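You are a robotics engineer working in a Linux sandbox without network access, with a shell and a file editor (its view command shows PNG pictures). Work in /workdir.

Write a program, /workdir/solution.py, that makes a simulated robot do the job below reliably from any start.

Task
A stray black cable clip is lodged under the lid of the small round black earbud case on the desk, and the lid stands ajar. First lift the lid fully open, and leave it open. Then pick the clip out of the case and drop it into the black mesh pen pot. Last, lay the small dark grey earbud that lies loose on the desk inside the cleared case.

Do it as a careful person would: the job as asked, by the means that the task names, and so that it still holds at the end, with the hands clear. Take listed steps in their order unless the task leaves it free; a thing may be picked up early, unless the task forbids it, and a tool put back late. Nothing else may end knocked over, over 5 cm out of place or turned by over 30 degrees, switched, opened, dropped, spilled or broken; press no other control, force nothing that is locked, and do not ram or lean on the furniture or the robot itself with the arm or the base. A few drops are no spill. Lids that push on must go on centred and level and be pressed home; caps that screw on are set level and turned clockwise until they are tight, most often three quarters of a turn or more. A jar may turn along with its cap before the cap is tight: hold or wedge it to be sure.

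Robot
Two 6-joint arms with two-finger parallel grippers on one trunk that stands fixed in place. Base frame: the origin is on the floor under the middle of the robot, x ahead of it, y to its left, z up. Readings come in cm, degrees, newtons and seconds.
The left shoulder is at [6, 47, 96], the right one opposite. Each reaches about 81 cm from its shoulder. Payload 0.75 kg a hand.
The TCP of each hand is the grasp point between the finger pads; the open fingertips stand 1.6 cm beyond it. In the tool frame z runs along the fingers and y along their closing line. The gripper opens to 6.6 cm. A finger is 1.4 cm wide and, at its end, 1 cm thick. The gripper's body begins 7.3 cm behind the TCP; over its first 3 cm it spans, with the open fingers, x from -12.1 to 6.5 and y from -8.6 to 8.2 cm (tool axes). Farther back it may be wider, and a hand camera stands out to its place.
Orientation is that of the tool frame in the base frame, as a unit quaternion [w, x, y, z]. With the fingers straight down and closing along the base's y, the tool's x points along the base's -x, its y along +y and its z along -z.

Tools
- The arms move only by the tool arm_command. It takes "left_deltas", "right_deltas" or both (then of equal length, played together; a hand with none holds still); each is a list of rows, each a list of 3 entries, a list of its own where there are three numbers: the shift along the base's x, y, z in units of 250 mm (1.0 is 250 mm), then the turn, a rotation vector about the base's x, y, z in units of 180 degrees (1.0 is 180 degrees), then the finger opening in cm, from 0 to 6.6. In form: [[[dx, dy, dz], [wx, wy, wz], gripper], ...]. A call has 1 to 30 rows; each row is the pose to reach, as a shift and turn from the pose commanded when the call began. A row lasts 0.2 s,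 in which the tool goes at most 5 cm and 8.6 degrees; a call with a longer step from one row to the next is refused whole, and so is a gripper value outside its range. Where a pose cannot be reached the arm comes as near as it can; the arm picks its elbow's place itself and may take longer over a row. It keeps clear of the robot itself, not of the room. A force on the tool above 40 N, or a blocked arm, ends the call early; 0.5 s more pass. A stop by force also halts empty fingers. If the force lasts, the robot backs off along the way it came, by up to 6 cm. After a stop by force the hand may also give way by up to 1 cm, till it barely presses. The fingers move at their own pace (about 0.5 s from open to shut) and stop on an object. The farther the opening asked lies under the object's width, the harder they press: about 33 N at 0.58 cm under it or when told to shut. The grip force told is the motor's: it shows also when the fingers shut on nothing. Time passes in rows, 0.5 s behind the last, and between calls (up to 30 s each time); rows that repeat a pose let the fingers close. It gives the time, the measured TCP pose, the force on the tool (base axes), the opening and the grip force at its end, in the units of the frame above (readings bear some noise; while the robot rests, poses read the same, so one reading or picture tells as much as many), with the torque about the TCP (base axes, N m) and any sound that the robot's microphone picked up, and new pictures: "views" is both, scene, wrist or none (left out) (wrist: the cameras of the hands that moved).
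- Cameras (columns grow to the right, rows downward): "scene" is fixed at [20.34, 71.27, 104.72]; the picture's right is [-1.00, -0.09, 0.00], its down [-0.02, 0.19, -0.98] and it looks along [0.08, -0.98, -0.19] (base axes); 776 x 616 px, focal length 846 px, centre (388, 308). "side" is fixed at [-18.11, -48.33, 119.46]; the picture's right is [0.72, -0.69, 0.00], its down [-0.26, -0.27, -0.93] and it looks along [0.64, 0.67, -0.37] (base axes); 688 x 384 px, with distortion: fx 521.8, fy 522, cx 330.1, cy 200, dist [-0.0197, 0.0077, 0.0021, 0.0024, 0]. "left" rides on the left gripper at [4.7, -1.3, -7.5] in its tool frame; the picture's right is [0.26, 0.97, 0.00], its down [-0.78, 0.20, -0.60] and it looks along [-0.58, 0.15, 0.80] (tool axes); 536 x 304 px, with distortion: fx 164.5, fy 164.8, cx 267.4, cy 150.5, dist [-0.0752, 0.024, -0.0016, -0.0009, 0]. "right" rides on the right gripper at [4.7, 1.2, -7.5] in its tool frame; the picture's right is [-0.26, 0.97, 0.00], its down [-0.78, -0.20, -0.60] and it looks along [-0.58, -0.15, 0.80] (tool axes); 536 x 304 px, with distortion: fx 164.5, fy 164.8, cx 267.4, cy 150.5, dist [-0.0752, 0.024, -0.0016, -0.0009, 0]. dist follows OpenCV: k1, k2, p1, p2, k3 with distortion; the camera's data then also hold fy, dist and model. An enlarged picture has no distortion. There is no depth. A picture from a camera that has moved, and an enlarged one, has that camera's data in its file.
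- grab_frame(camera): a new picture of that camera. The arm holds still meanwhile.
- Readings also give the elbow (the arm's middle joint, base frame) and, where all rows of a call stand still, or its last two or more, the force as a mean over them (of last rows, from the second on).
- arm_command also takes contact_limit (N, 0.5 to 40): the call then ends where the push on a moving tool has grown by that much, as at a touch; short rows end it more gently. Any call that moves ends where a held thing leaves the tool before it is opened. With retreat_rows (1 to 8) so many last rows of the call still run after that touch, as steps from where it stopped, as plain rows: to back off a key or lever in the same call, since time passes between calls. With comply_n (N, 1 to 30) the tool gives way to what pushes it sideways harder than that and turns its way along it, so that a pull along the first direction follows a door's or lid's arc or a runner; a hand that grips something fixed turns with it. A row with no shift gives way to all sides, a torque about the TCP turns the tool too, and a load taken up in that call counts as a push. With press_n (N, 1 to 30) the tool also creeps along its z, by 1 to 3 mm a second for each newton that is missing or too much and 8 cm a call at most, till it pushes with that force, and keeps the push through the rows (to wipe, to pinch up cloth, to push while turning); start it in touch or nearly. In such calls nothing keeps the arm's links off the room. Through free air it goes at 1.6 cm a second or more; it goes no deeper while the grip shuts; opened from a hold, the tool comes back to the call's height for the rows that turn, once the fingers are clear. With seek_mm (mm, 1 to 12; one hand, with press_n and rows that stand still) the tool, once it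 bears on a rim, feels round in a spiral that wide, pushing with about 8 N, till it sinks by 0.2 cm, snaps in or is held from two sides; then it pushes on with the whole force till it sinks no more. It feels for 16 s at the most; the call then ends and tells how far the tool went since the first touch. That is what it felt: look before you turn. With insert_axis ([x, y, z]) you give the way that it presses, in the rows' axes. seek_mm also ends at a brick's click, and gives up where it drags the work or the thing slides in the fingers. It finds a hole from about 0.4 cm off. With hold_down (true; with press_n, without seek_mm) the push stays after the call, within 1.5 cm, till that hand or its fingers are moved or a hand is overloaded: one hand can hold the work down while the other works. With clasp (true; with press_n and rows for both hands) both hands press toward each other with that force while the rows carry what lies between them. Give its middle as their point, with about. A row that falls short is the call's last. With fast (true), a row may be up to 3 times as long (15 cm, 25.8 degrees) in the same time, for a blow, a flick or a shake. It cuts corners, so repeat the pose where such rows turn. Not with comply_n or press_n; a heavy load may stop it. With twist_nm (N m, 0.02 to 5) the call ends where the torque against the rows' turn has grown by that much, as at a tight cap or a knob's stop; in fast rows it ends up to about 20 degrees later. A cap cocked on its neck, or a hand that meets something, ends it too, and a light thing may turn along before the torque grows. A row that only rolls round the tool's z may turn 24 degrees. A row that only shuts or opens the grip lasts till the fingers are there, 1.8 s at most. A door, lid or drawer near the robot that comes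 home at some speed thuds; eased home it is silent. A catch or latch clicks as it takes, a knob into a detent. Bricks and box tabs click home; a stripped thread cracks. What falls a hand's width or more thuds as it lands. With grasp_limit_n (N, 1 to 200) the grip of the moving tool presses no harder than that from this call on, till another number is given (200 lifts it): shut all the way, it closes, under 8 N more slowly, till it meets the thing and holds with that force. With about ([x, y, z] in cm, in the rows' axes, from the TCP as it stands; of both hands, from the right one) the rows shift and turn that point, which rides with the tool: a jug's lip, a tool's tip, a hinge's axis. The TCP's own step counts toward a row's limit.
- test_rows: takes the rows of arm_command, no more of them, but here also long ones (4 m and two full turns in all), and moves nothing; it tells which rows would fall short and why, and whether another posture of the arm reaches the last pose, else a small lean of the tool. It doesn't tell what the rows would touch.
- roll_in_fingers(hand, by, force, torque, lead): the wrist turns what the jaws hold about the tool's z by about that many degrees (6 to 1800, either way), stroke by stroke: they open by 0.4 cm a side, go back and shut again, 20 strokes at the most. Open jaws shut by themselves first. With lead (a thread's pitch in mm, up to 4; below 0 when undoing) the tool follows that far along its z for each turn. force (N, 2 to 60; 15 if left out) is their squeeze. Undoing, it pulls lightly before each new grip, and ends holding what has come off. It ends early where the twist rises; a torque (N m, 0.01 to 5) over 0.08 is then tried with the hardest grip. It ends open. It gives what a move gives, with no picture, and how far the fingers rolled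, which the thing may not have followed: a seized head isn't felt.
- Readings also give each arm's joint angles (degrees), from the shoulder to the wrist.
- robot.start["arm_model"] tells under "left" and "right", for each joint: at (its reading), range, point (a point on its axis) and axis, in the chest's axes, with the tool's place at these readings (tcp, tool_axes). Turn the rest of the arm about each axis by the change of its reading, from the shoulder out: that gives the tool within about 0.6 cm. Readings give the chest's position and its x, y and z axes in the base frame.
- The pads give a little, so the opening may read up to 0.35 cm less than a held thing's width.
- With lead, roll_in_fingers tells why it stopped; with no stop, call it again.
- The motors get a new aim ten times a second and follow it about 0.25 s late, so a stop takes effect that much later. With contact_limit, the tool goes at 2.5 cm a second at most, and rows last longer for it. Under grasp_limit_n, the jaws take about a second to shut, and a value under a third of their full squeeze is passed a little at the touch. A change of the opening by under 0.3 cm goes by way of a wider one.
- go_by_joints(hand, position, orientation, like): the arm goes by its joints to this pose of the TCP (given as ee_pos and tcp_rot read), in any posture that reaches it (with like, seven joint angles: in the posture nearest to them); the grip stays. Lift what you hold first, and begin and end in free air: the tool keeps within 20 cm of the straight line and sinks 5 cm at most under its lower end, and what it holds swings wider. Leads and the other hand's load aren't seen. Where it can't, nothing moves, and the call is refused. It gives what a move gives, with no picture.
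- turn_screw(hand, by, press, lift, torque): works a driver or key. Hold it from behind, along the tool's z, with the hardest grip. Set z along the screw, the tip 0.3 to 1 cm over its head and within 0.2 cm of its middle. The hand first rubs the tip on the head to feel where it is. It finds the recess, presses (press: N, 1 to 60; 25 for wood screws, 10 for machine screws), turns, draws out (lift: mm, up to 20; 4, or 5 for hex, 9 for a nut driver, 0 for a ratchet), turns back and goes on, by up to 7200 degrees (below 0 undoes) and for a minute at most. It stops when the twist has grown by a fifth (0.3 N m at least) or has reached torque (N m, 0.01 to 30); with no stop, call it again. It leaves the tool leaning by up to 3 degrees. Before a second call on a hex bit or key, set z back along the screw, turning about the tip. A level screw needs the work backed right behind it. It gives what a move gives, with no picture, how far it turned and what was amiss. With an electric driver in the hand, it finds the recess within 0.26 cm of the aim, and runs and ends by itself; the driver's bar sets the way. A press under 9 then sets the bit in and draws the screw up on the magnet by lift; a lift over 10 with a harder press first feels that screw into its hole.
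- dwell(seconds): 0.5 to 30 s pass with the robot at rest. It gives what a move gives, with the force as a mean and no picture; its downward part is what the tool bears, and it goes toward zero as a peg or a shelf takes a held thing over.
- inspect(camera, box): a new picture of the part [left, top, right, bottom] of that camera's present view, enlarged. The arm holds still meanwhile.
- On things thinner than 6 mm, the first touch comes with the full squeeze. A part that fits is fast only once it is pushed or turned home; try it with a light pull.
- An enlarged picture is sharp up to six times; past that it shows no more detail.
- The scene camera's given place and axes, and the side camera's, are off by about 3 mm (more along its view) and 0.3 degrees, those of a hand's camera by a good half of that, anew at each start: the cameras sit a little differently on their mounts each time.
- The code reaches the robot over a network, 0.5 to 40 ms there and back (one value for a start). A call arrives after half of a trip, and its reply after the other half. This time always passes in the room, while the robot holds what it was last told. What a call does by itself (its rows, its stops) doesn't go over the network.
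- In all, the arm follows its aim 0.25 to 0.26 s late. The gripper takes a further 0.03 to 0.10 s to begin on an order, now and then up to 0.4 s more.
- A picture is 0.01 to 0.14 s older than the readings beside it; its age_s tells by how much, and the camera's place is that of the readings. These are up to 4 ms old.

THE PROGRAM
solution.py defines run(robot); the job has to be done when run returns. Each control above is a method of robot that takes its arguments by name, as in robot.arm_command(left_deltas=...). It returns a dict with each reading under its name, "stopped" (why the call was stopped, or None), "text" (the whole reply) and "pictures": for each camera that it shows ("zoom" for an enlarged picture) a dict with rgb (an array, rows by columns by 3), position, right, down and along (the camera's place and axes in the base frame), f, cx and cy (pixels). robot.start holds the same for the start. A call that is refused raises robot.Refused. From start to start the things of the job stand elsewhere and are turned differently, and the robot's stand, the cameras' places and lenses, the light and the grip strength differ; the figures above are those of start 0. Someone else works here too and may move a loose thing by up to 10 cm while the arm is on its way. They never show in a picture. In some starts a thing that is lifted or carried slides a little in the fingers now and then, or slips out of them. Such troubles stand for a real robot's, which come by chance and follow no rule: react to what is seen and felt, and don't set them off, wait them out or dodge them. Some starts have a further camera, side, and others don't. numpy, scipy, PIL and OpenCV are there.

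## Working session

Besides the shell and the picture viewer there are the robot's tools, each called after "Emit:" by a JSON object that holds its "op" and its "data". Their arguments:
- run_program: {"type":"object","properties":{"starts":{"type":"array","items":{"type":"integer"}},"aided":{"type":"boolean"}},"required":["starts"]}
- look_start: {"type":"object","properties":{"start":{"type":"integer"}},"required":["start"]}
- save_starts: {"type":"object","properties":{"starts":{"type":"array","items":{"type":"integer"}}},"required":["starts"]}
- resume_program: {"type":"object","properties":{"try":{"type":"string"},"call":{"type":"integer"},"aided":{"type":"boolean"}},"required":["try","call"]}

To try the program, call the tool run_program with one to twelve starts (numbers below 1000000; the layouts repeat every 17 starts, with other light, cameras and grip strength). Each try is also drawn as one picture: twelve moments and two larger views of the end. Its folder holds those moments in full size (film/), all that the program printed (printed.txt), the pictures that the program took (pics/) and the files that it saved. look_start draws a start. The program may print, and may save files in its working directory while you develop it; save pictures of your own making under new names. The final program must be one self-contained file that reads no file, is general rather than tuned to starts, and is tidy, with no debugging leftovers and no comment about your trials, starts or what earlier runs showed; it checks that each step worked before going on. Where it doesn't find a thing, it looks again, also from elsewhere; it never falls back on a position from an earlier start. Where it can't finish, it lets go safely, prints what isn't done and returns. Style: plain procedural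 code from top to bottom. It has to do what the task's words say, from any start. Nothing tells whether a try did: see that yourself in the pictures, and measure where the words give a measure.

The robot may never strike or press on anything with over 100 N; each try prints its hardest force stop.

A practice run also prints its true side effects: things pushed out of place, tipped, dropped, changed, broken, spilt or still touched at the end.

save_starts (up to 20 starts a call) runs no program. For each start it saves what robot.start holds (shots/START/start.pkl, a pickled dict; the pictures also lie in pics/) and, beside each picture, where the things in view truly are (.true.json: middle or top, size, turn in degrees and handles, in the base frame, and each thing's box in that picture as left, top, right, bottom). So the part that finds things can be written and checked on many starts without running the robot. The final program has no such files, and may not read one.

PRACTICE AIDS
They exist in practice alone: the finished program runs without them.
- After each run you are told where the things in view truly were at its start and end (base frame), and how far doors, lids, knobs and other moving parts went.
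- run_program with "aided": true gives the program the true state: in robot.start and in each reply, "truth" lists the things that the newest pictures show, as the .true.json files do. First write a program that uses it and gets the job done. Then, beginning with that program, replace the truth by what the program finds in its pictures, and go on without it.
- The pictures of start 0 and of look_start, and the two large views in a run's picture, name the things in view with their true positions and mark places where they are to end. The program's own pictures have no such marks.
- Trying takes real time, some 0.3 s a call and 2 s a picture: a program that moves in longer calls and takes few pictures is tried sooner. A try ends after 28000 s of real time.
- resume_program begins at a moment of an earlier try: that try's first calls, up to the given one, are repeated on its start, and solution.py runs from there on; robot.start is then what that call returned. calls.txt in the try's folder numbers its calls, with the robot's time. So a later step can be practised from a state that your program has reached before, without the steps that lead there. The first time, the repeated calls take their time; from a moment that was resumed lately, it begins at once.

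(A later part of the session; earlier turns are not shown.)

```bash
cd /workdir; cat > tools_common.py <<'E'
import pickle,json,glob,numpy as np
def load(s):
    st=pickle.load(open(f'shots/{s}/start.pkl','rb'))
    T={}
    for f in glob.glob(f'shots/{s}/pics/*.true.json'):
        cam=f.split('_')[-1].split('.')[0]
        for t in json.load(open(f))['things']:
            T.setdefault(t['name'],dict(t)).setdefault('boxes',{})[cam]=t.get('box')
    return st,T
E
python3 -c "
from tools_common import *
for s in range(17):
    st,T=load(s)
    print('==',s,list(st['pictures']),st['left_ee_pos'],st['right_ee_pos'],st['chest position'],st['chest axes'][0], st['arm_model']['left']['point'][1])
    for n,t in T.items():
        if 'speaker' in n: continue
        print('   ',n,{k:v for k,v in t.items() if k not in('name','box','boxes','moves')}, list(t['boxes']))
    for c,p in st['pictures'].items(): print('      ',c,p['position'],p['along'],p['f'],p['rgb'].shape)
"
```

```text
== 0 ['scene', 'right', 'left', 'side'] [30.04, 18.84, 108.44] [27.07, -10.43, 106.73] [-0.01, 0.01, 96.0] [1.0, 0.0, 0.0] [6.0, 47.0, 0.0]
    earbud case lid {'centre': [38.8, 10.0, 78.8], 'handles': [[35.5, 10.0, 79.8]], 'axis': [0.0, 1.0, 0.0], 'pivot': [41.5, 10.0, 76.6], 'now': 24.8, 'shut_open': [0.0, 100.0]} ['side', 'scene', 'right', 'left']
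    cable clip {'centre': [38.1, 10.0, 76.4], 'size': [3.0, 1.1, 0.6], 'yaw': -90.0, 'tilt': 0, 'foot_top_z': [76.1, 76.7]} ['side', 'scene', 'right', 'left']
    pen pot {'centre': [39.7, -10.9, 80.2], 'size': [8.0, 8.0, 9.8], 'yaw': -82.0, 'tilt': 0, 'foot_top_z': [75.3, 85.1]} ['side', 'scene', 'right', 'left']
    left earbud {'centre': [31.0, -9.4, 75.6], 'size': [1.6, 2.0, 0.7], 'yaw': -5.0, 'tilt': 0, 'foot_top_z': [75.3, 76.0]} ['side', 'scene', 'right', 'left']
    earbud case well {'top': [38.1, 10.0, 76.1], 'size': [4.8, 3.6], 'yaw': -100.0} ['side', 'scene', 'right', 'left']
    earbud case {'centre': [38.1, 10.0, 75.9], 'size': [7.0, 7.0, 1.2], 'yaw': -90.0, 'tilt': 0, 'foot_top_z': [75.3, 76.5]} ['side', 'scene', 'right', 'left']
       scene [ 20.34  71.27 104.72] [ 0.0844 -0.9783 -0.1892] 846.2 (616, 776, 3)
       right [ 22.42  -9.11 114.2 ] [ 0.5741 -0.159  -0.8032] 164.5 (304, 536, 3)
       left [ 25.38  17.44 116.03] [ 0.5716  0.1606 -0.8047] 164.5 (304, 536, 3)
       side [-18.11 -48.33 119.46] [ 0.6448  0.6684 -0.3709] 521.8 (384, 688, 3)
== 1 ['scene', 'right', 'left', 'side'] [32.24, 26.67, 112.57] [28.96, -0.86, 103.54] [-0.01, 0.0, 96.01] [1.0, -0.0002, 0.0] [6.0, 47.0, 0.0]
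    earbud case lid {'centre': [37.8, 15.0, 78.8], 'handles': [[34.5, 15.0, 79.8]], 'axis': [0.0, 1.0, 0.0], 'pivot': [40.5, 15.0, 76.6], 'now': 24.8, 'shut_open': [0.0, 100.0]} ['side', 'scene', 'right', 'left']
    cable clip {'centre': [37.1, 15.0, 76.4], 'size': [3.0, 1.1, 0.6], 'yaw': -90.0, 'tilt': 0, 'foot_top_z': [76.1, 76.7]} ['side', 'scene', 'right', 'left']
    pen pot {'centre': [30.4, -2.6, 80.2], 'size': [8.0, 8.0, 9.8], 'yaw': 157.0, 'tilt': 0, 'foot_top_z': [75.3, 85.1]} ['side', 'scene', 'right', 'left']
    left earbud {'centre': [35.2, 6.1, 75.6], 'size': [1.6, 2.0, 0.7], 'yaw': 97.0, 'tilt': 0, 'foot_top_z': [75.3, 76.0]} ['side', 'scene', 'right', 'left']
    earbud case well {'top': [37.1, 15.0, 76.1], 'size': [4.8, 3.6], 'yaw': -100.0} ['side', 'scene', 'right', 'left']
    earbud case {'centre': [37.1, 15.0, 75.9], 'size': [7.0, 7.0, 1.2], 'yaw': -90.0, 'tilt': 0, 'foot_top_z': [75.3, 76.5]} ['side', 'scene', 'right', 'left']
    monitor screen {'centre': [72.8, 18.6, 108.2], 'handles': [[73.0, 18.6, 125.5]], 'axis': [-0.03, 1.0, 0.0], 'pivot': [75.0, 18.3, 109.2], 'now': -0.0, 'shut_open': [0.0, 16.0]} ['side', 'scene', 'right', 'left']
    jack adapter {'centre': [68.9, 22.7, 91.9], 'size': [3.2, 1.1, 1.0], 'yaw': -40.0, 'tilt': 0, 'foot_top_z': [91.4, 92.4]} ['side', 'scene', 'right', 'left']
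    usb adapter {'centre': [68.7, 15.4, 91.8], 'size': [4.6, 1.5, 0.7], 'yaw': -98.0, 'tilt': 0, 'foot_top_z': [91.4, 92.1]} ['side', 'scene', 'right', 'left']
    line gain knob {'centre': [64.4, 1.2, 78.0], 'handles': [[64.2, 1.2, 78.0]], 'axis': [1.0, -0.03, 0.0], 'pivot': [65.0, 1.2, 78.0], 'now': 0.0, 'shut_open': [0.0, 270.0]} ['side', 'scene', 'right', 'left']
    tube cap {'centre': [67.2, -17.9, 91.6], 'size': [2.4, 2.4, 1.5], 'yaw': -76.0, 'tilt': 82, 'foot_top_z': [90.3, 92.9]} ['side', 'scene', 'right', 'left']
    mic gain knob {'centre': [64.5, 5.7, 78.0], 'handles': [[64.4, 5.7, 78.0]], 'axis': [1.0, -0.03, 0.0], 'pivot': [65.1, 5.7, 78.0], 'now': 0.0, 'shut_open': [0.0, 270.0]} ['side', 'scene', 'right', 'left']
    mouse {'centre': [62.8, -10.3, 77.4], 'size': [5.8, 10.4, 3.5], 'yaw': -66.0, 'tilt': 0, 'foot_top_z': [75.6, 79.1]} ['side', 'scene', 'right', 'left']
       scene [ 27.3   76.77 118.57] [-0.007  -0.9238 -0.3827] 846.2 (616, 776, 3)
       right [ 24.32   0.48 111.04] [ 0.573  -0.1613 -0.8035] 164.5 (304, 536, 3)
       left [ 27.58  25.31 120.14] [ 0.5711  0.1569 -0.8057] 164.5 (304, 536, 3)
       side [ 50.8  -55.28 109.53] [-0.362   0.9037 -0.2288] 521.8 (384, 688, 3)
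== 2 ['scene', 'right', 'left', 'side'] [36.37, 20.73, 103.7] [31.91, -15.38, 103.72] [-0.0, 0.01, 96.01] [1.0, -0.0002, 0.0] [6.0, 47.0, 0.0]
    earbud case lid {'centre': [40.7, 4.5, 78.8], 'handles': [[37.4, 4.5, 79.8]], 'axis': [0.0, 1.0, 0.0], 'pivot': [43.4, 4.5, 76.6], 'now': 24.8, 'shut_open': [0.0, 100.0]} ['side', 'scene', 'right', 'left']
    cable clip {'centre': [40.0, 4.5, 76.4], 'size': [3.0, 1.1, 0.6], 'yaw': -90.0, 'tilt': 0, 'foot_top_z': [76.1, 76.7]} ['side', 'scene', 'right', 'left']
    pen pot {'centre': [41.0, -12.1, 80.2], 'size': [8.0, 8.0, 9.8], 'yaw': -163.0, 'tilt': 0, 'foot_top_z': [75.3, 85.1]} ['side', 'scene', 'right', 'left']
    left earbud {'centre': [50.8, 5.4, 75.6], 'size': [1.6, 2.0, 0.7], 'yaw': 160.0, 'tilt': 0, 'foot_top_z': [75.3, 76.0]} ['side', 'scene', 'right', 'left']
    earbud case well {'top': [40.0, 4.5, 76.1], 'size': [4.8, 3.6], 'yaw': -100.0} ['side', 'scene', 'right', 'left']
    earbud case {'centre': [40.0, 4.5, 75.9], 'size': [7.0, 7.0, 1.2], 'yaw': -90.0, 'tilt': 0, 'foot_top_z': [75.3, 76.5]} ['side', 'scene', 'right', 'left']
    jack adapter {'centre': [68.9, 17.7, 91.9], 'size': [3.2, 1.1, 1.0], 'yaw': -40.0, 'tilt': 0, 'foot_top_z': [91.4, 92.4]} ['side', 'scene', 'right', 'left']
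    clear pen {'centre': [57.7, 29.8, 76.3], 'size': [14.8, 1.1, 0.9], 'yaw': -68.0, 'tilt': 4, 'foot_top_z': [75.3, 77.2]} ['side', 'scene', 'right', 'left']
    usb adapter {'centre': [68.7, 10.4, 91.8], 'size': [4.6, 1.5, 0.7], 'yaw': -98.0, 'tilt': 0, 'foot_top_z': [91.4, 92.1]} ['side', 'scene', 'right', 'left']
    clear pen button {'centre': [60.6, 22.6, 76.8], 'handles': [[60.8, 22.2, 76.8]], 'axis': [-0.37, 0.93, -0.07], 'now': -0.0, 'shut_open': [0.0, 0.4]} ['side', 'scene', 'right', 'left']
    sticky note pad {'centre': [59.6, 21.8, 75.7], 'size': [7.6, 7.0, 0.8], 'yaw': -87.0, 'tilt': 0, 'foot_top_z': [75.3, 76.1]} ['side', 'scene', 'right', 'left']
    monitor screen {'centre': [72.8, 13.6, 108.2], 'handles': [[73.0, 13.6, 125.5]], 'axis': [-0.03, 1.0, 0.0], 'pivot': [75.0, 13.3, 109.2], 'now': -0.0, 'shut_open': [0.0, 16.0]} ['side', 'scene', 'right', 'left']
    grey laptop lid {'centre': [40.7, -40.0, 77.0], 'handles': [[35.0, -31.1, 77.0]], 'axis': [0.84, 0.54, 0.0], 'pivot': [46.4, -48.8, 76.7], 'now': -0.0, 'shut_open': [0.0, 105.0]} ['side', 'scene', 'right', 'left']
    grey laptop {'centre': [40.8, -40.1, 75.9], 'size': [32.5, 21.7, 1.2], 'yaw': -147.0, 'tilt': 0, 'foot_top_z': [75.3, 76.5]} ['side', 'scene', 'right', 'left']
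       scene [ -2.48 -37.43 139.38] [ 0.5224  0.5625 -0.6408] 846.2 (616, 776, 3)
       right [ 27.22 -14.1  111.22] [ 0.5738 -0.1601 -0.8032] 164.5 (304, 536, 3)
       left [ 31.67  19.43 111.27] [ 0.5709  0.1567 -0.8059] 164.5 (304, 536, 3)
       side [ 42.31  69.68 108.54] [-0.1395 -0.9603 -0.2417] 521.8 (384, 688, 3)
== 3 ['scene', 'right', 'left', 'side'] [29.77, 19.27, 113.02] [28.38, -5.97, 106.43] [0.0, -0.01, 96.0] [1.0, -0.0002, 0.0] [6.0, 47.0, 0.0]
    earbud case lid {'centre': [45.7, 9.9, 78.8], 'handles': [[42.4, 9.9, 79.8]], 'axis': [0.0, 1.0, 0.0], 'pivot': [48.4, 9.9, 76.6], 'now': 24.8, 'shut_open': [0.0, 100.0]} ['side', 'scene', 'right', 'left']
    cable clip {'centre': [45.0, 9.9, 76.4], 'size': [3.0, 1.1, 0.6], 'yaw': -90.0, 'tilt': 0, 'foot_top_z': [76.1, 76.7]} ['side', 'scene', 'right', 'left']
    pen pot {'centre': [37.6, -8.9, 80.2], 'size': [8.0, 8.0, 9.8], 'yaw': -74.0, 'tilt': 0, 'foot_top_z': [75.3, 85.1]} ['side', 'scene', 'right', 'left']
    left earbud {'centre': [56.7, 9.7, 75.6], 'size': [1.6, 2.0, 0.7], 'yaw': -93.0, 'tilt': 0, 'foot_top_z': [75.3, 76.0]} ['side', 'scene', 'right', 'left']
    earbud case well {'top': [45.0, 9.9, 76.1], 'size': [4.8, 3.6], 'yaw': -100.0} ['side', 'scene', 'right', 'left']
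    earbud case {'centre': [45.0, 9.9, 75.9], 'size': [7.0, 7.0, 1.2], 'yaw': -90.0, 'tilt': 0, 'foot_top_z': [75.3, 76.5]} ['side', 'scene', 'right', 'left']
    laptop second alt key {'centre': [48.7, 36.5, 76.6], 'handles': [[48.7, 36.5, 76.7]], 'axis': [0.0, 0.0, -1.0], 'now': -0.0, 'shut_open': [0.0, 0.1]} ['side', 'scene', 'right', 'left']
    laptop fn key {'centre': [50.6, 34.4, 76.6], 'handles': [[50.6, 34.4, 76.7]], 'axis': [0.0, 0.0, -1.0], 'now': -0.0, 'shut_open': [0.0, 0.1]} ['side', 'scene', 'right', 'left']
    laptop second ctrl key {'centre': [52.8, 31.9, 76.6], 'handles': [[52.8, 31.9, 76.7]], 'axis': [0.0, 0.0, -1.0], 'now': -0.0, 'shut_open': [0.0, 0.1]} ['side', 'scene', 'right', 'left']
    laptop space key {'centre': [44.0, 41.8, 76.6], 'handles': [[44.0, 41.8, 76.7]], 'axis': [0.0, 0.0, -1.0], 'now': -0.0, 'shut_open': [0.0, 0.1]} ['side', 'scene', 'right', 'left']
       scene [  6.5  101.48 124.8 ] [ 0.2916 -0.9084 -0.2995] 846.2 (616, 776, 3)
       right [ 23.7   -4.66 113.91] [ 0.5729 -0.1618 -0.8035] 164.5 (304, 536, 3)
       left [ 25.06  18.01 120.58] [ 0.5709  0.1597 -0.8053] 164.5 (304, 536, 3)
       side [ 31.85 -64.65 120.87] [ 0.0616  0.9188 -0.39  ] 521.8 (384, 688, 3)
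== 4 ['scene', 'right', 'left', 'side'] [41.38, 35.28, 107.02] [35.07, -5.02, 103.52] [0.01, 0.0, 95.99] [1.0, -0.0002, 0.0] [6.0, 47.0, 0.0]
    earbud case lid {'centre': [45.6, 15.0, 78.8], 'handles': [[42.3, 15.0, 79.8]], 'axis': [0.0, 1.0, 0.0], 'pivot': [48.3, 15.0, 76.6], 'now': 24.8, 'shut_open': [0.0, 100.0]} ['side', 'scene', 'right', 'left']
    cable clip {'centre': [44.9, 15.0, 76.4], 'size': [3.0, 1.1, 0.6], 'yaw': -90.0, 'tilt': 0, 'foot_top_z': [76.1, 76.7]} ['side', 'scene', 'right', 'left']
    pen pot {'centre': [40.1, 3.7, 80.2], 'size': [8.0, 8.0, 9.8], 'yaw': -179.0, 'tilt': 0, 'foot_top_z': [75.3, 85.1]} ['side', 'scene', 'right', 'left']
    left earbud {'centre': [52.5, 14.0, 75.6], 'size': [1.6, 2.0, 0.7], 'yaw': -103.0, 'tilt': 0, 'foot_top_z': [75.3, 76.0]} ['side', 'scene', 'right', 'left']
    earbud case well {'top': [44.9, 15.0, 76.1], 'size': [4.8, 3.6], 'yaw': -100.0} ['side', 'scene', 'right', 'left']
    jack adapter {'centre': [68.9, 22.7, 91.9], 'size': [3.2, 1.1, 1.0], 'yaw': -40.0, 'tilt': 0, 'foot_top_z': [91.4, 92.4]} ['side', 'scene', 'right', 'left']
    clear pen {'centre': [57.7, 34.8, 76.3], 'size': [14.8, 1.1, 0.9], 'yaw': -68.0, 'tilt': 4, 'foot_top_z': [75.3, 77.2]} ['side', 'scene', 'right', 'left']
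    laptop second ctrl key {'centre': [47.8, 51.9, 76.6], 'handles': [[47.8, 51.9, 76.7]], 'axis': [0.0, 0.0, -1.0], 'now': -0.0, 'shut_open': [0.0, 0.1]} ['side', 'scene', 'right', 'left']
    earbud case {'centre': [44.9, 15.0, 75.9], 'size': [7.0, 7.0, 1.2], 'yaw': -90.0, 'tilt': 0, 'foot_top_z': [75.3, 76.5]} ['side', 'scene', 'right', 'left']
    monitor screen {'centre': [72.8, 18.6, 108.2], 'handles': [[73.0, 18.6, 125.5]], 'axis': [-0.03, 1.0, 0.0], 'pivot': [75.0, 18.3, 109.2], 'now': -0.0, 'shut_open': [0.0, 16.0]} ['side', 'scene', 'right', 'left']
    red video plug {'centre': [54.6, 47.2, 76.0], 'size': [2.0, 1.0, 2.8], 'yaw': 42.0, 'tilt': 90, 'foot_top_z': [75.5, 76.5]} ['side', 'scene', 'right', 'left']
    laptop fn key {'centre': [45.6, 54.4, 76.6], 'handles': [[45.6, 54.4, 76.7]], 'axis': [0.0, 0.0, -1.0], 'now': -0.0, 'shut_open': [0.0, 0.1]} ['side', 'scene', 'right', 'left']
    laptop second shift key {'centre': [48.7, 53.7, 76.6], 'handles': [[48.7, 53.7, 76.7]], 'axis': [0.0, 0.0, -1.0], 'now': -0.0, 'shut_open': [0.0, 0.1]} ['side', 'scene', 'right', 'left']
    laptop enter key {'centre': [50.4, 54.6, 76.6], 'handles': [[50.4, 54.6, 76.7]], 'axis': [0.0, 0.0, -1.0], 'now': -0.0, 'shut_open': [0.0, 0.1]} ['side', 'scene', 'right', 'left']
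       scene [  1.38  79.05 122.08] [ 0.4628 -0.8352 -0.2971] 846.2 (616, 776, 3)
       right [ 30.39  -3.65 110.97] [ 0.5714 -0.1609 -0.8047] 164.5 (304, 536, 3)
       left [ 36.83  34.05 114.62] [ 0.5684  0.1547 -0.8081] 164.5 (304, 536, 3)
       side [ 41.47 -55.95 122.08] [-0.1511  0.9294 -0.3368] 521.8 (384, 688, 3)
== 5 ['scene', 'right', 'left', 'side'] [41.46, 33.53, 106.97] [34.87, -6.0, 103.58] [-0.0, -0.01, 96.0] [1.0, -0.0002, 0.0] [6.0, 47.0, 0.0]
    earbud case lid {'centre': [45.7, 20.3, 78.8], 'handles': [[42.4, 20.3, 79.8]], 'axis': [0.0, 1.0, 0.0], 'pivot': [48.4, 20.3, 76.6], 'now': 24.8, 'shut_open': [0.0, 100.0]} ['side', 'scene', 'right', 'left']
    cable clip {'centre': [45.0, 20.3, 76.4], 'size': [3.0, 1.1, 0.6], 'yaw': -90.0, 'tilt': 0, 'foot_top_z': [76.1, 76.7]} ['side', 'scene', 'right', 'left']
    pen pot {'centre': [41.7, -11.3, 80.2], 'size': [8.0, 8.0, 9.8], 'yaw': 36.0, 'tilt': 0, 'foot_top_z': [75.3, 85.1]} ['side', 'scene', 'right', 'left']
    left earbud {'centre': [42.1, 5.1, 75.6], 'size': [1.6, 2.0, 0.7], 'yaw': -49.0, 'tilt': 0, 'foot_top_z': [75.3, 76.0]} ['side', 'scene', 'right', 'left']
    earbud case well {'top': [45.0, 20.3, 76.1], 'size': [4.8, 3.6], 'yaw': -100.0} ['side', 'scene', 'right', 'left']
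    earbud case {'centre': [45.0, 20.3, 75.9], 'size': [7.0, 7.0, 1.2], 'yaw': -90.0, 'tilt': 0, 'foot_top_z': [75.3, 76.5]} ['side', 'scene', 'right', 'left']
    laptop second ctrl key {'centre': [52.8, 46.9, 76.6], 'handles': [[52.8, 46.9, 76.7]], 'axis': [0.0, 0.0, -1.0], 'now': -0.0, 'shut_open': [0.0, 0.1]} ['side', 'scene', 'right', 'left']
    laptop fn key {'centre': [50.6, 49.4, 76.6], 'handles': [[50.6, 49.4, 76.7]], 'axis': [0.0, 0.0, -1.0], 'now': -0.0, 'shut_open': [0.0, 0.1]} ['side', 'scene', 'right', 'left']
    laptop second alt key {'centre': [48.7, 51.5, 76.6], 'handles': [[48.7, 51.5, 76.7]], 'axis': [0.0, 0.0, -1.0], 'now': -0.0, 'shut_open': [0.0, 0.1]} ['side', 'scene', 'right', 'left']
    laptop second shift key {'centre': [53.7, 48.7, 76.6], 'handles': [[53.7, 48.7, 76.7]], 'axis': [0.0, 0.0, -1.0], 'now': -0.0, 'shut_open': [0.0, 0.1]} ['side', 'scene', 'right', 'left']
    laptop slash key {'centre': [51.4, 51.3, 76.6], 'handles': [[51.4, 51.3, 76.7]], 'axis': [0.0, 0.0, -1.0], 'now': -0.0, 'shut_open': [0.0, 0.1]} ['side', 'scene', 'right', 'left']
    red video plug {'centre': [59.6, 42.2, 76.0], 'size': [2.0, 1.0, 2.8], 'yaw': 42.0, 'tilt': 90, 'foot_top_z': [75.5, 76.5]} ['side', 'scene', 'right', 'left']
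    laptop full stop key {'centre': [50.1, 52.7, 76.6], 'handles': [[50.1, 52.7, 76.7]], 'axis': [0.0, 0.0, -1.0], 'now': -0.0, 'shut_open': [0.0, 0.1]} ['side', 'scene', 'right', 'left']
    laptop enter key {'centre': [55.4, 49.6, 76.6], 'handles': [[55.4, 49.6, 76.7]], 'axis': [0.0, 0.0, -1.0], 'now': -0.0, 'shut_open': [0.0, 0.1]} ['side', 'scene', 'right', 'left']
    laptop quote key {'centre': [53.4, 51.9, 76.6], 'handles': [[53.4, 51.9, 76.7]], 'axis': [0.0, 0.0, -1.0], 'now': -0.0, 'shut_open': [0.0, 0.1]} ['side', 'scene', 'right', 'left']
       scene [-12.96  45.7  138.24] [ 0.6329 -0.5042 -0.5875] 846.2 (616, 776, 3)
       right [ 30.25  -4.7  111.09] [ 0.5697 -0.1632 -0.8055] 164.5 (304, 536, 3)
       left [ 36.79  32.21 114.57] [ 0.5671  0.1542 -0.8091] 164.5 (304, 536, 3)
< truncated lines 102-215 >
..., 76.1], 'size': [4.8, 3.6], 'yaw': -100.0} ['side', 'scene', 'right', 'left']
    earbud case {'centre': [45.0, 18.0, 75.9], 'size': [7.0, 7.0, 1.2], 'yaw': -90.0, 'tilt': 0, 'foot_top_z': [75.3, 76.5]} ['side', 'scene', 'right', 'left']
    laptop second ctrl key {'centre': [52.8, 46.9, 76.6], 'handles': [[52.8, 46.9, 76.7]], 'axis': [0.0, 0.0, -1.0], 'now': -0.0, 'shut_open': [0.0, 0.1]} ['side', 'scene', 'right', 'left']
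    laptop fn key {'centre': [50.6, 49.4, 76.6], 'handles': [[50.6, 49.4, 76.7]], 'axis': [0.0, 0.0, -1.0], 'now': -0.0, 'shut_open': [0.0, 0.1]} ['side', 'scene', 'right', 'left']
    laptop second alt key {'centre': [48.7, 51.5, 76.6], 'handles': [[48.7, 51.5, 76.7]], 'axis': [0.0, 0.0, -1.0], 'now': -0.0, 'shut_open': [0.0, 0.1]} ['side', 'scene', 'right', 'left']
    laptop second shift key {'centre': [53.7, 48.7, 76.6], 'handles': [[53.7, 48.7, 76.7]], 'axis': [0.0, 0.0, -1.0], 'now': -0.0, 'shut_open': [0.0, 0.1]} ['side', 'scene', 'right', 'left']
    laptop slash key {'centre': [51.4, 51.3, 76.6], 'handles': [[51.4, 51.3, 76.7]], 'axis': [0.0, 0.0, -1.0], 'now': -0.0, 'shut_open': [0.0, 0.1]} ['side', 'scene', 'right', 'left']
    laptop full stop key {'centre': [50.1, 52.7, 76.6], 'handles': [[50.1, 52.7, 76.7]], 'axis': [0.0, 0.0, -1.0], 'now': -0.0, 'shut_open': [0.0, 0.1]} ['side', 'scene', 'right', 'left']
    laptop comma key {'centre': [48.9, 54.1, 76.6], 'handles': [[48.9, 54.1, 76.7]], 'axis': [0.0, 0.0, -1.0], 'now': -0.0, 'shut_open': [0.0, 0.1]} ['side', 'scene', 'right', 'left']
    laptop space key {'centre': [44.0, 56.8, 76.6], 'handles': [[44.0, 56.8, 76.7]], 'axis': [0.0, 0.0, -1.0], 'now': -0.0, 'shut_open': [0.0, 0.1]} ['side', 'scene', 'right', 'left']
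    laptop enter key {'centre': [55.4, 49.6, 76.6], 'handles': [[55.4, 49.6, 76.7]], 'axis': [0.0, 0.0, -1.0], 'now': -0.0, 'shut_open': [0.0, 0.1]} ['side', 'scene', 'right', 'left']
       scene [-17.67  51.4  121.9 ] [ 0.7559 -0.5334 -0.3797] 846.2 (616, 776, 3)
       right [ 24.24  -0.87 111.1 ] [ 0.572  -0.1618 -0.8041] 164.5 (304, 536, 3)
       left [ 30.45  29.25 118.55] [ 0.5726  0.156  -0.8048] 164.5 (304, 536, 3)
       side [ 42.45 -51.94 120.5 ] [-0.1192  0.9038 -0.411 ] 521.8 (384, 688, 3)
== 13 ['scene', 'right', 'left', 'side'] [31.3, 27.84, 110.88] [35.16, -4.26, 103.54] [-0.01, 0.01, 96.0] [1.0, 0.0, 0.0] [6.0, 47.0, 0.0]
    earbud case lid {'centre': [40.7, 16.6, 78.8], 'handles': [[37.4, 16.6, 79.8]], 'axis': [0.0, 1.0, 0.0], 'pivot': [43.4, 16.6, 76.6], 'now': 24.8, 'shut_open': [0.0, 100.0]} ['side', 'scene', 'right', 'left']
    cable clip {'centre': [40.0, 16.6, 76.4], 'size': [3.0, 1.1, 0.6], 'yaw': -90.0, 'tilt': 0, 'foot_top_z': [76.1, 76.7]} ['side', 'scene', 'right', 'left']
    pen pot {'centre': [45.9, -2.4, 80.2], 'size': [8.0, 8.0, 9.8], 'yaw': 38.0, 'tilt': 0, 'foot_top_z': [75.3, 85.1]} ['side', 'scene', 'right', 'left']
    left earbud {'centre': [33.6, 15.3, 75.6], 'size': [1.6, 2.0, 0.7], 'yaw': 136.0, 'tilt': 0, 'foot_top_z': [75.3, 76.0]} ['side', 'scene', 'right', 'left']
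    earbud case well {'top': [40.0, 16.6, 76.1], 'size': [4.8, 3.6], 'yaw': -100.0} ['side', 'scene', 'right', 'left']
    earbud case {'centre': [40.0, 16.6, 75.9], 'size': [7.0, 7.0, 1.2], 'yaw': -90.0, 'tilt': 0, 'foot_top_z': [75.3, 76.5]} ['side', 'scene', 'right', 'left']
    monitor dimmer button {'centre': [70.7, -4.0, 94.7], 'handles': [[70.6, -4.1, 94.7]], 'axis': [1.0, 0.03, -0.06], 'now': -0.0, 'shut_open': [0.0, 0.2]} ['side', 'scene', 'right', 'left']
    monitor brighter button {'centre': [70.8, -6.2, 94.7], 'handles': [[70.7, -6.3, 94.7]], 'axis': [1.0, 0.03, -0.06], 'now': -0.0, 'shut_open': [0.0, 0.2]} ['side', 'scene', 'right', 'left']
    monitor power button {'centre': [70.9, -8.6, 94.7], 'handles': [[70.8, -8.6, 94.7]], 'axis': [1.0, 0.03, -0.06], 'now': -0.0, 'shut_open': [0.0, 0.2]} ['side', 'scene', 'right', 'left']
    usb adapter {'centre': [68.7, 10.4, 91.8], 'size': [4.6, 1.5, 0.7], 'yaw': -98.0, 'tilt': 0, 'foot_top_z': [91.4, 92.1]} ['side', 'scene', 'right', 'left']
    line gain knob {'centre': [64.4, -3.7, 78.0], 'handles': [[64.2, -3.7, 78.0]], 'axis': [1.0, -0.03, 0.0], 'pivot': [65.0, -3.8, 78.0], 'now': 0.0, 'shut_open': [0.0, 270.0]} ['side', 'scene', 'right', 'left']
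    tube cap {'centre': [67.2, -22.9, 91.6], 'size': [2.4, 2.4, 1.5], 'yaw': -76.0, 'tilt': 82, 'foot_top_z': [90.3, 92.9]} ['side', 'scene', 'right', 'left']
    mic gain knob {'centre': [64.5, 0.8, 78.0], 'handles': [[64.4, 0.8, 78.0]], 'axis': [1.0, -0.03, 0.0], 'pivot': [65.1, 0.7, 78.0], 'now': 0.0, 'shut_open': [0.0, 270.0]} ['side', 'scene', 'right', 'left']
    mouse {'centre': [62.8, -15.3, 77.4], 'size': [5.8, 10.4, 3.5], 'yaw': -66.0, 'tilt': 0, 'foot_top_z': [75.6, 79.1]} ['side', 'scene', 'right', 'left']
    mouse click button {'centre': [64.8, -13.0, 78.0], 'handles': [[64.8, -13.0, 78.2]], 'axis': [0.0, 0.0, -1.0], 'now': -0.0, 'shut_open': [0.0, 0.1]} ['side', 'scene', 'right', 'left']
       scene [-24.33  37.62 132.98] [ 0.7858 -0.4201 -0.4539] 824.7 (616, 776, 3)
       right [ 30.5   -2.97 111.03] [ 0.5707 -0.1596 -0.8055] 164.5 (304, 536, 3)
       left [ 26.54  26.57 118.48] [ 0.5722  0.159  -0.8045] 164.5 (304, 536, 3)
       side [ 24.73  80.92 107.98] [ 0.0679 -0.9822 -0.1751] 497.6 (384, 688, 3)
== 14 ['scene', 'right', 'left', 'side'] [33.14, 38.32, 107.41] [29.0, 1.17, 103.58] [0.02, -0.01, 96.02] [1.0, 0.0, 0.0] [6.0, 47.0, 0.0]
    earbud case lid {'centre': [40.7, 26.0, 78.8], 'handles': [[37.4, 26.0, 79.8]], 'axis': [0.0, 1.0, 0.0], 'pivot': [43.4, 26.0, 76.6], 'now': 24.8, 'shut_open': [0.0, 100.0]} ['side', 'scene', 'right', 'left']
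    cable clip {'centre': [40.0, 26.0, 76.4], 'size': [3.0, 1.1, 0.6], 'yaw': -90.0, 'tilt': 0, 'foot_top_z': [76.1, 76.7]} ['side', 'scene', 'right', 'left']
    pen pot {'centre': [35.0, 8.0, 80.2], 'size': [8.0, 8.0, 9.8], 'yaw': 101.0, 'tilt': 0, 'foot_top_z': [75.3, 85.1]} ['side', 'scene', 'right', 'left']
    left earbud {'centre': [46.9, 25.9, 75.6], 'size': [1.6, 2.0, 0.7], 'yaw': -1.0, 'tilt': 0, 'foot_top_z': [75.3, 76.0]} ['side', 'scene', 'right', 'left']
    earbud case well {'top': [40.0, 26.0, 76.1], 'size': [4.8, 3.6], 'yaw': -100.0} ['side', 'scene', 'right', 'left']
    earbud case {'centre': [40.0, 26.0, 75.9], 'size': [7.0, 7.0, 1.2], 'yaw': -90.0, 'tilt': 0, 'foot_top_z': [75.3, 76.5]} ['side', 'scene', 'right', 'left']
    laptop fn key {'centre': [45.6, 49.4, 76.6], 'handles': [[45.6, 49.4, 76.7]], 'axis': [0.0, 0.0, -1.0], 'now': -0.0, 'shut_open': [0.0, 0.1]} ['side', 'scene', 'right', 'left']
    laptop second alt key {'centre': [43.7, 51.5, 76.6], 'handles': [[43.7, 51.5, 76.7]], 'axis': [0.0, 0.0, -1.0], 'now': -0.0, 'shut_open': [0.0, 0.1]} ['side', 'scene', 'right', 'left']
    laptop second ctrl key {'centre': [47.8, 46.9, 76.6], 'handles': [[47.8, 46.9, 76.7]], 'axis': [0.0, 0.0, -1.0], 'now': -0.0, 'shut_open': [0.0, 0.1]} ['side', 'scene', 'right', 'left']
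    laptop slash key {'centre': [46.4, 51.3, 76.6], 'handles': [[46.4, 51.3, 76.7]], 'axis': [0.0, 0.0, -1.0], 'now': -0.0, 'shut_open': [0.0, 0.1]} ['side', 'scene', 'right', 'left']
    laptop second shift key {'centre': [48.7, 48.7, 76.6], 'handles': [[48.7, 48.7, 76.7]], 'axis': [0.0, 0.0, -1.0], 'now': -0.0, 'shut_open': [0.0, 0.1]} ['side', 'scene', 'right', 'left']
    laptop full stop key {'centre': [45.1, 52.7, 76.6], 'handles': [[45.1, 52.7, 76.7]], 'axis': [0.0, 0.0, -1.0], 'now': -0.0, 'shut_open': [0.0, 0.1]} ['side', 'scene', 'right', 'left']
    laptop comma key {'centre': [43.9, 54.1, 76.6], 'handles': [[43.9, 54.1, 76.7]], 'axis': [0.0, 0.0, -1.0], 'now': -0.0, 'shut_open': [0.0, 0.1]} ['side', 'scene', 'right', 'left']
    laptop space key {'centre': [39.0, 56.8, 76.6], 'handles': [[39.0, 56.8, 76.7]], 'axis': [0.0, 0.0, -1.0], 'now': -0.0, 'shut_open': [0.0, 0.1]} ['side', 'scene', 'right', 'left']
    laptop letter m key {'centre': [42.6, 55.5, 76.6], 'handles': [[42.6, 55.5, 76.7]], 'axis': [0.0, 0.0, -1.0], 'now': -0.0, 'shut_open': [0.0, 0.1]} ['side', 'scene', 'right', 'left']
    laptop letter n key {'centre': [41.4, 57.0, 76.6], 'handles': [[41.4, 57.0, 76.7]], 'axis': [0.0, 0.0, -1.0], 'now': -0.0, 'shut_open': [0.0, 0.1]} ['side', 'scene', 'right', 'left']
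       scene [-22.91  32.84 149.97] [ 0.7262 -0.2697 -0.6324] 831.2 (616, 776, 3)
       right [ 24.29   2.54 111.06] [ 0.573  -0.1605 -0.8036] 164.5 (304, 536, 3)
       left [ 28.53  37.06 114.97] [ 0.5726  0.1546 -0.8051] 164.5 (304, 536, 3)
       side [-14.56 112.77 133.42] [ 0.4126 -0.8518 -0.3229] 521.8 (384, 688, 3)
== 15 ['scene', 'right', 'left', 'side'] [33.5, 25.11, 106.85] [28.98, 0.05, 103.55] [-0.01, -0.0, 96.02] [1.0, 0.0, 0.0] [6.0, 47.0, 0.0]
    earbud case lid {'centre': [40.7, 20.4, 78.8], 'handles': [[37.4, 20.4, 79.8]], 'axis': [0.0, 1.0, 0.0], 'pivot': [43.4, 20.4, 76.6], 'now': 24.8, 'shut_open': [0.0, 100.0]} ['side', 'scene', 'right', 'left']
    cable clip {'centre': [40.0, 20.4, 76.4], 'size': [3.0, 1.1, 0.6], 'yaw': -90.0, 'tilt': 0, 'foot_top_z': [76.1, 76.7]} ['side', 'scene', 'right', 'left']
    pen pot {'centre': [41.4, -5.1, 80.2], 'size': [8.0, 8.0, 9.8], 'yaw': -78.0, 'tilt': 0, 'foot_top_z': [75.3, 85.1]} ['side', 'scene', 'right', 'left']
    left earbud {'centre': [50.2, 3.6, 75.6], 'size': [1.6, 2.0, 0.7], 'yaw': 0.0, 'tilt': 0, 'foot_top_z': [75.3, 76.0]} ['side', 'scene', 'right', 'left']
    earbud case well {'top': [40.0, 20.4, 76.1], 'size': [4.8, 3.6], 'yaw': -100.0} ['side', 'scene', 'right', 'left']
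    earbud case {'centre': [40.0, 20.4, 75.9], 'size': [7.0, 7.0, 1.2], 'yaw': -90.0, 'tilt': 0, 'foot_top_z': [75.3, 76.5]} ['side', 'scene', 'right', 'left']
    jack adapter {'centre': [68.8, 22.7, 91.9], 'size': [3.2, 1.1, 1.0], 'yaw': -40.0, 'tilt': 0, 'foot_top_z': [91.4, 92.4]} ['side', 'scene', 'right', 'left']
    usb adapter {'centre': [68.7, 15.4, 91.8], 'size': [4.6, 1.5, 0.7], 'yaw': -98.0, 'tilt': 0, 'foot_top_z': [91.4, 92.1]} ['side', 'scene', 'right', 'left']
    monitor screen {'centre': [72.8, 18.6, 108.2], 'handles': [[73.0, 18.6, 125.5]], 'axis': [-0.03, 1.0, 0.0], 'pivot': [75.0, 18.4, 109.2], 'now': -0.0, 'shut_open': [0.0, 16.0]} ['side', 'scene', 'right', 'left']
    clear pen {'centre': [57.7, 34.8, 76.3], 'size': [14.8, 1.1, 0.9], 'yaw': -68.0, 'tilt': 4, 'foot_top_z': [75.3, 77.2]} ['side', 'scene', 'right', 'left']
    sticky note pad {'centre': [59.6, 26.8, 75.7], 'size': [7.6, 7.0, 0.8], 'yaw': -87.0, 'tilt': 0, 'foot_top_z': [75.3, 76.1]} ['side', 'scene', 'right', 'left']
    laptop second ctrl key {'centre': [47.8, 51.9, 76.6], 'handles': [[47.8, 51.9, 76.7]], 'axis': [0.0, 0.0, -1.0], 'now': -0.0, 'shut_open': [0.0, 0.1]} ['side', 'scene', 'right', 'left']
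    monitor dimmer button {'centre': [70.7, 1.0, 94.7], 'handles': [[70.6, 0.9, 94.7]], 'axis': [1.0, 0.03, -0.06], 'now': -0.0, 'shut_open': [0.0, 0.2]} ['side', 'scene', 'right', 'left']
    monitor power button {'centre': [70.9, -3.6, 94.7], 'handles': [[70.8, -3.6, 94.7]], 'axis': [1.0, 0.03, -0.06], 'now': -0.0, 'shut_open': [0.0, 0.2]} ['side', 'scene', 'right', 'left']
    red video plug {'centre': [54.6, 47.2, 76.0], 'size': [2.0, 1.0, 2.8], 'yaw': 42.0, 'tilt': 90, 'foot_top_z': [75.5, 76.5]} ['side', 'scene', 'right', 'left']
       scene [-14.99  52.33 119.06] [ 0.699  -0.6031 -0.3844] 846.2 (616, 776, 3)
       right [ 24.34   1.41 111.02] [ 0.5724 -0.161  -0.804 ] 164.5 (304, 536, 3)
       left [ 28.91  23.81 114.45] [ 0.5721  0.159  -0.8046] 164.5 (304, 536, 3)
       side [ 35.14 -89.31 132.5 ] [-0.0213  0.9243 -0.381 ] 521.8 (384, 688, 3)
== 16 ['scene', 'right', 'left', 'side'] [34.28, 41.65, 105.9] [28.98, 0.89, 103.48] [0.01, 0.03, 96.0] [1.0, -0.0002, 0.0] [6.0, 47.0, 0.0]
    earbud case lid {'centre': [40.7, 33.0, 78.8], 'handles': [[37.4, 33.0, 79.8]], 'axis': [0.0, 1.0, 0.0], 'pivot': [43.4, 33.0, 76.6], 'now': 24.8, 'shut_open': [0.0, 100.0]} ['side', 'scene', 'right', 'left']
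    cable clip {'centre': [40.0, 33.0, 76.4], 'size': [3.0, 1.1, 0.6], 'yaw': -90.0, 'tilt': 0, 'foot_top_z': [76.1, 76.7]} ['side', 'scene', 'right', 'left']
    pen pot {'centre': [32.2, 1.8, 80.2], 'size': [8.0, 8.0, 9.8], 'yaw': -119.0, 'tilt': 0, 'foot_top_z': [75.3, 85.1]} ['side', 'scene', 'right', 'left']
    left earbud {'centre': [40.6, 18.5, 75.6], 'size': [1.6, 2.0, 0.7], 'yaw': 77.0, 'tilt': 0, 'foot_top_z': [75.3, 76.0]} ['side', 'scene', 'right', 'left']
    earbud case well {'top': [40.0, 33.0, 76.1], 'size': [4.8, 3.6], 'yaw': -100.0} ['side', 'scene', 'right', 'left']
    earbud case {'centre': [40.0, 33.0, 75.9], 'size': [7.0, 7.0, 1.2], 'yaw': -90.0, 'tilt': 0, 'foot_top_z': [75.3, 76.5]} ['side', 'scene', 'right', 'left']
    laptop second ctrl key {'centre': [47.8, 51.9, 76.6], 'handles': [[47.8, 51.9, 76.7]], 'axis': [0.0, 0.0, -1.0], 'now': -0.0, 'shut_open': [0.0, 0.1]} ['side', 'scene', 'right', 'left']
    laptop fn key {'centre': [45.6, 54.4, 76.6], 'handles': [[45.6, 54.4, 76.7]], 'axis': [0.0, 0.0, -1.0], 'now': -0.0, 'shut_open': [0.0, 0.1]} ['side', 'scene', 'right', 'left']
    laptop second alt key {'centre': [43.7, 56.5, 76.6], 'handles': [[43.7, 56.5, 76.7]], 'axis': [0.0, 0.0, -1.0], 'now': -0.0, 'shut_open': [0.0, 0.1]} ['side', 'scene', 'right', 'left']
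    laptop second shift key {'centre': [48.7, 53.7, 76.6], 'handles': [[48.7, 53.7, 76.7]], 'axis': [0.0, 0.0, -1.0], 'now': -0.0, 'shut_open': [0.0, 0.1]} ['side', 'scene', 'right', 'left']
    laptop slash key {'centre': [46.4, 56.3, 76.6], 'handles': [[46.4, 56.3, 76.7]], 'axis': [0.0, 0.0, -1.0], 'now': -0.0, 'shut_open': [0.0, 0.1]} ['side', 'scene', 'right', 'left']
    laptop full stop key {'centre': [45.1, 57.7, 76.6], 'handles': [[45.1, 57.7, 76.7]], 'axis': [0.0, 0.0, -1.0], 'now': -0.0, 'shut_open': [0.0, 0.1]} ['side', 'scene', 'right', 'left']
    laptop comma key {'centre': [43.9, 59.1, 76.6], 'handles': [[43.9, 59.1, 76.7]], 'axis': [0.0, 0.0, -1.0], 'now': -0.0, 'shut_open': [0.0, 0.1]} ['side', 'scene', 'right', 'left']
    laptop space key {'centre': [39.0, 61.8, 76.6], 'handles': [[39.0, 61.8, 76.7]], 'axis': [0.0, 0.0, -1.0], 'now': -0.0, 'shut_open': [0.0, 0.1]} ['side', 'scene', 'right', 'left']
    laptop letter m key {'centre': [42.6, 60.5, 76.6], 'handles': [[42.6, 60.5, 76.7]], 'axis': [0.0, 0.0, -1.0], 'now': -0.0, 'shut_open': [0.0, 0.1]} ['side', 'scene', 'right', 'left']
    laptop enter key {'centre': [50.4, 54.6, 76.6], 'handles': [[50.4, 54.6, 76.7]], 'axis': [0.0, 0.0, -1.0], 'now': -0.0, 'shut_open': [0.0, 0.1]} ['side', 'scene', 'right', 'left']
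       scene [-31.56  32.14 127.14] [ 0.8885 -0.1546 -0.432 ] 846.2 (616, 776, 3)
       right [ 24.29   2.21 110.96] [ 0.5706 -0.1647 -0.8046] 164.5 (304, 536, 3)
       left [ 29.54  40.46 113.46] [ 0.5712  0.1537 -0.8062] 164.5 (304, 536, 3)
       side [ -3.54 119.42 109.31] [ 0.3341 -0.9253 -0.1794] 521.8 (384, 688, 3)
```

```bash
cd /workdir; python3 -c "
from tools_common import *
for s in range(17):
    st,T=load(s)
    c=T['earbud case'];p=T['pen pot'];e=T['left earbud'];l=T['earbud case lid']
    print(s,'case',c['centre'],c['yaw'],'lid',l['now'],'pot',p['centre'][:2],'bud',e['centre'][:2],e['yaw'],e['tilt'],'clip',T['cable clip']['yaw'], len(st['pictures']), 'scene',st['pictures']['scene']['position'], 'd=%.0f'%np.linalg.norm(st['pictures']['scene']['position']-np.array(c['centre'])), list(c['boxes']))
"
python3 -c "
from PIL import Image
for k,cam in enumerate(['scene','side']):
  for part in range(2):
    ims=[Image.open(f'/workdir/shots/{s}/pics/000_{cam}.png') for s in range(part*9,min(17,part*9+9))]
    w,h=ims[0].size
    M=Image.new('RGB',(w*3,h*3))
    for i,im in enumerate(ims): M.paste(im,((i%3)*w,(i//3)*h))
    M.save(f'/tmp/m_{cam}{part}.png')
"
```

```text
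0 case [38.1, 10.0, 75.9] -90.0 lid 24.8 pot [39.7, -10.9] bud [31.0, -9.4] -5.0 0 clip -90.0 4 scene [ 20.34  71.27 104.72] d=70 ['side', 'scene', 'right', 'left']
1 case [37.1, 15.0, 75.9] -90.0 lid 24.8 pot [30.4, -2.6] bud [35.2, 6.1] 97.0 0 clip -90.0 4 scene [ 27.3   76.77 118.57] d=76 ['side', 'scene', 'right', 'left']
2 case [40.0, 4.5, 75.9] -90.0 lid 24.8 pot [41.0, -12.1] bud [50.8, 5.4] 160.0 0 clip -90.0 4 scene [ -2.48 -37.43 139.38] d=87 ['side', 'scene', 'right', 'left']
3 case [45.0, 9.9, 75.9] -90.0 lid 24.8 pot [37.6, -8.9] bud [56.7, 9.7] -93.0 0 clip -90.0 4 scene [  6.5  101.48 124.8 ] d=111 ['side', 'scene', 'right', 'left']
4 case [44.9, 15.0, 75.9] -90.0 lid 24.8 pot [40.1, 3.7] bud [52.5, 14.0] -103.0 0 clip -90.0 4 scene [  1.38  79.05 122.08] d=90 ['side', 'scene', 'right', 'left']
5 case [45.0, 20.3, 75.9] -90.0 lid 24.8 pot [41.7, -11.3] bud [42.1, 5.1] -49.0 0 clip -90.0 4 scene [-12.96  45.7  138.24] d=89 ['side', 'scene', 'right', 'left']
6 case [45.0, 16.6, 75.9] -90.0 lid 24.8 pot [37.6, -10.2] bud [56.6, 13.5] 101.0 0 clip -90.0 4 scene [ 17.8  -62.35 111.43] d=91 ['side', 'scene', 'right', 'left']
7 case [45.0, 17.2, 75.9] -90.0 lid 24.8 pot [45.9, 7.6] bud [55.2, 9.9] 133.0 0 clip -90.0 4 scene [ 30.88  84.28 111.8 ] d=77 ['side', 'scene', 'right', 'left']
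8 case [45.0, 22.1, 75.9] -90.0 lid 24.8 pot [38.8, -0.4] bud [50.4, 2.9] -64.0 0 clip -90.0 4 scene [ 11.63  72.39 112.53] d=71 ['side', 'scene', 'right', 'left']
9 case [40.0, 22.9, 75.9] -90.0 lid 24.8 pot [39.7, -7.2] bud [50.2, 6.2] 162.0 0 clip -90.0 4 scene [-12.93  43.4  140.42] d=86 ['side', 'scene', 'right', 'left']
10 case [40.0, 28.0, 75.9] -90.0 lid 24.8 pot [36.1, 17.9] bud [28.4, 17.0] -73.0 0 clip -90.0 4 scene [-10.62 112.44 124.37] d=110 ['side', 'scene', 'right', 'left']
11 case [45.0, 15.8, 75.9] -90.0 lid 24.8 pot [50.6, -3.9] bud [35.0, 3.7] 173.0 0 clip -90.0 4 scene [-14.25  42.17 139.04] d=91 ['side', 'scene', 'right', 'left']
12 case [45.0, 18.0, 75.9] -90.0 lid 24.8 pot [39.6, -0.2] bud [47.2, 9.9] 128.0 0 clip -90.0 4 scene [-17.67  51.4  121.9 ] d=85 ['side', 'scene', 'right', 'left']
13 case [40.0, 16.6, 75.9] -90.0 lid 24.8 pot [45.9, -2.4] bud [33.6, 15.3] 136.0 0 clip -90.0 4 scene [-24.33  37.62 132.98] d=89 ['side', 'scene', 'right', 'left']
14 case [40.0, 26.0, 75.9] -90.0 lid 24.8 pot [35.0, 8.0] bud [46.9, 25.9] -1.0 0 clip -90.0 4 scene [-22.91  32.84 149.97] d=97 ['side', 'scene', 'right', 'left']
15 case [40.0, 20.4, 75.9] -90.0 lid 24.8 pot [41.4, -5.1] bud [50.2, 3.6] 0.0 0 clip -90.0 4 scene [-14.99  52.33 119.06] d=77 ['side', 'scene', 'right', 'left']
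16 case [40.0, 33.0, 75.9] -90.0 lid 24.8 pot [32.2, 1.8] bud [40.6, 18.5] 77.0 0 clip -90.0 4 scene [-31.56  32.14 127.14] d=88 ['side', 'scene', 'right', 'left']
```

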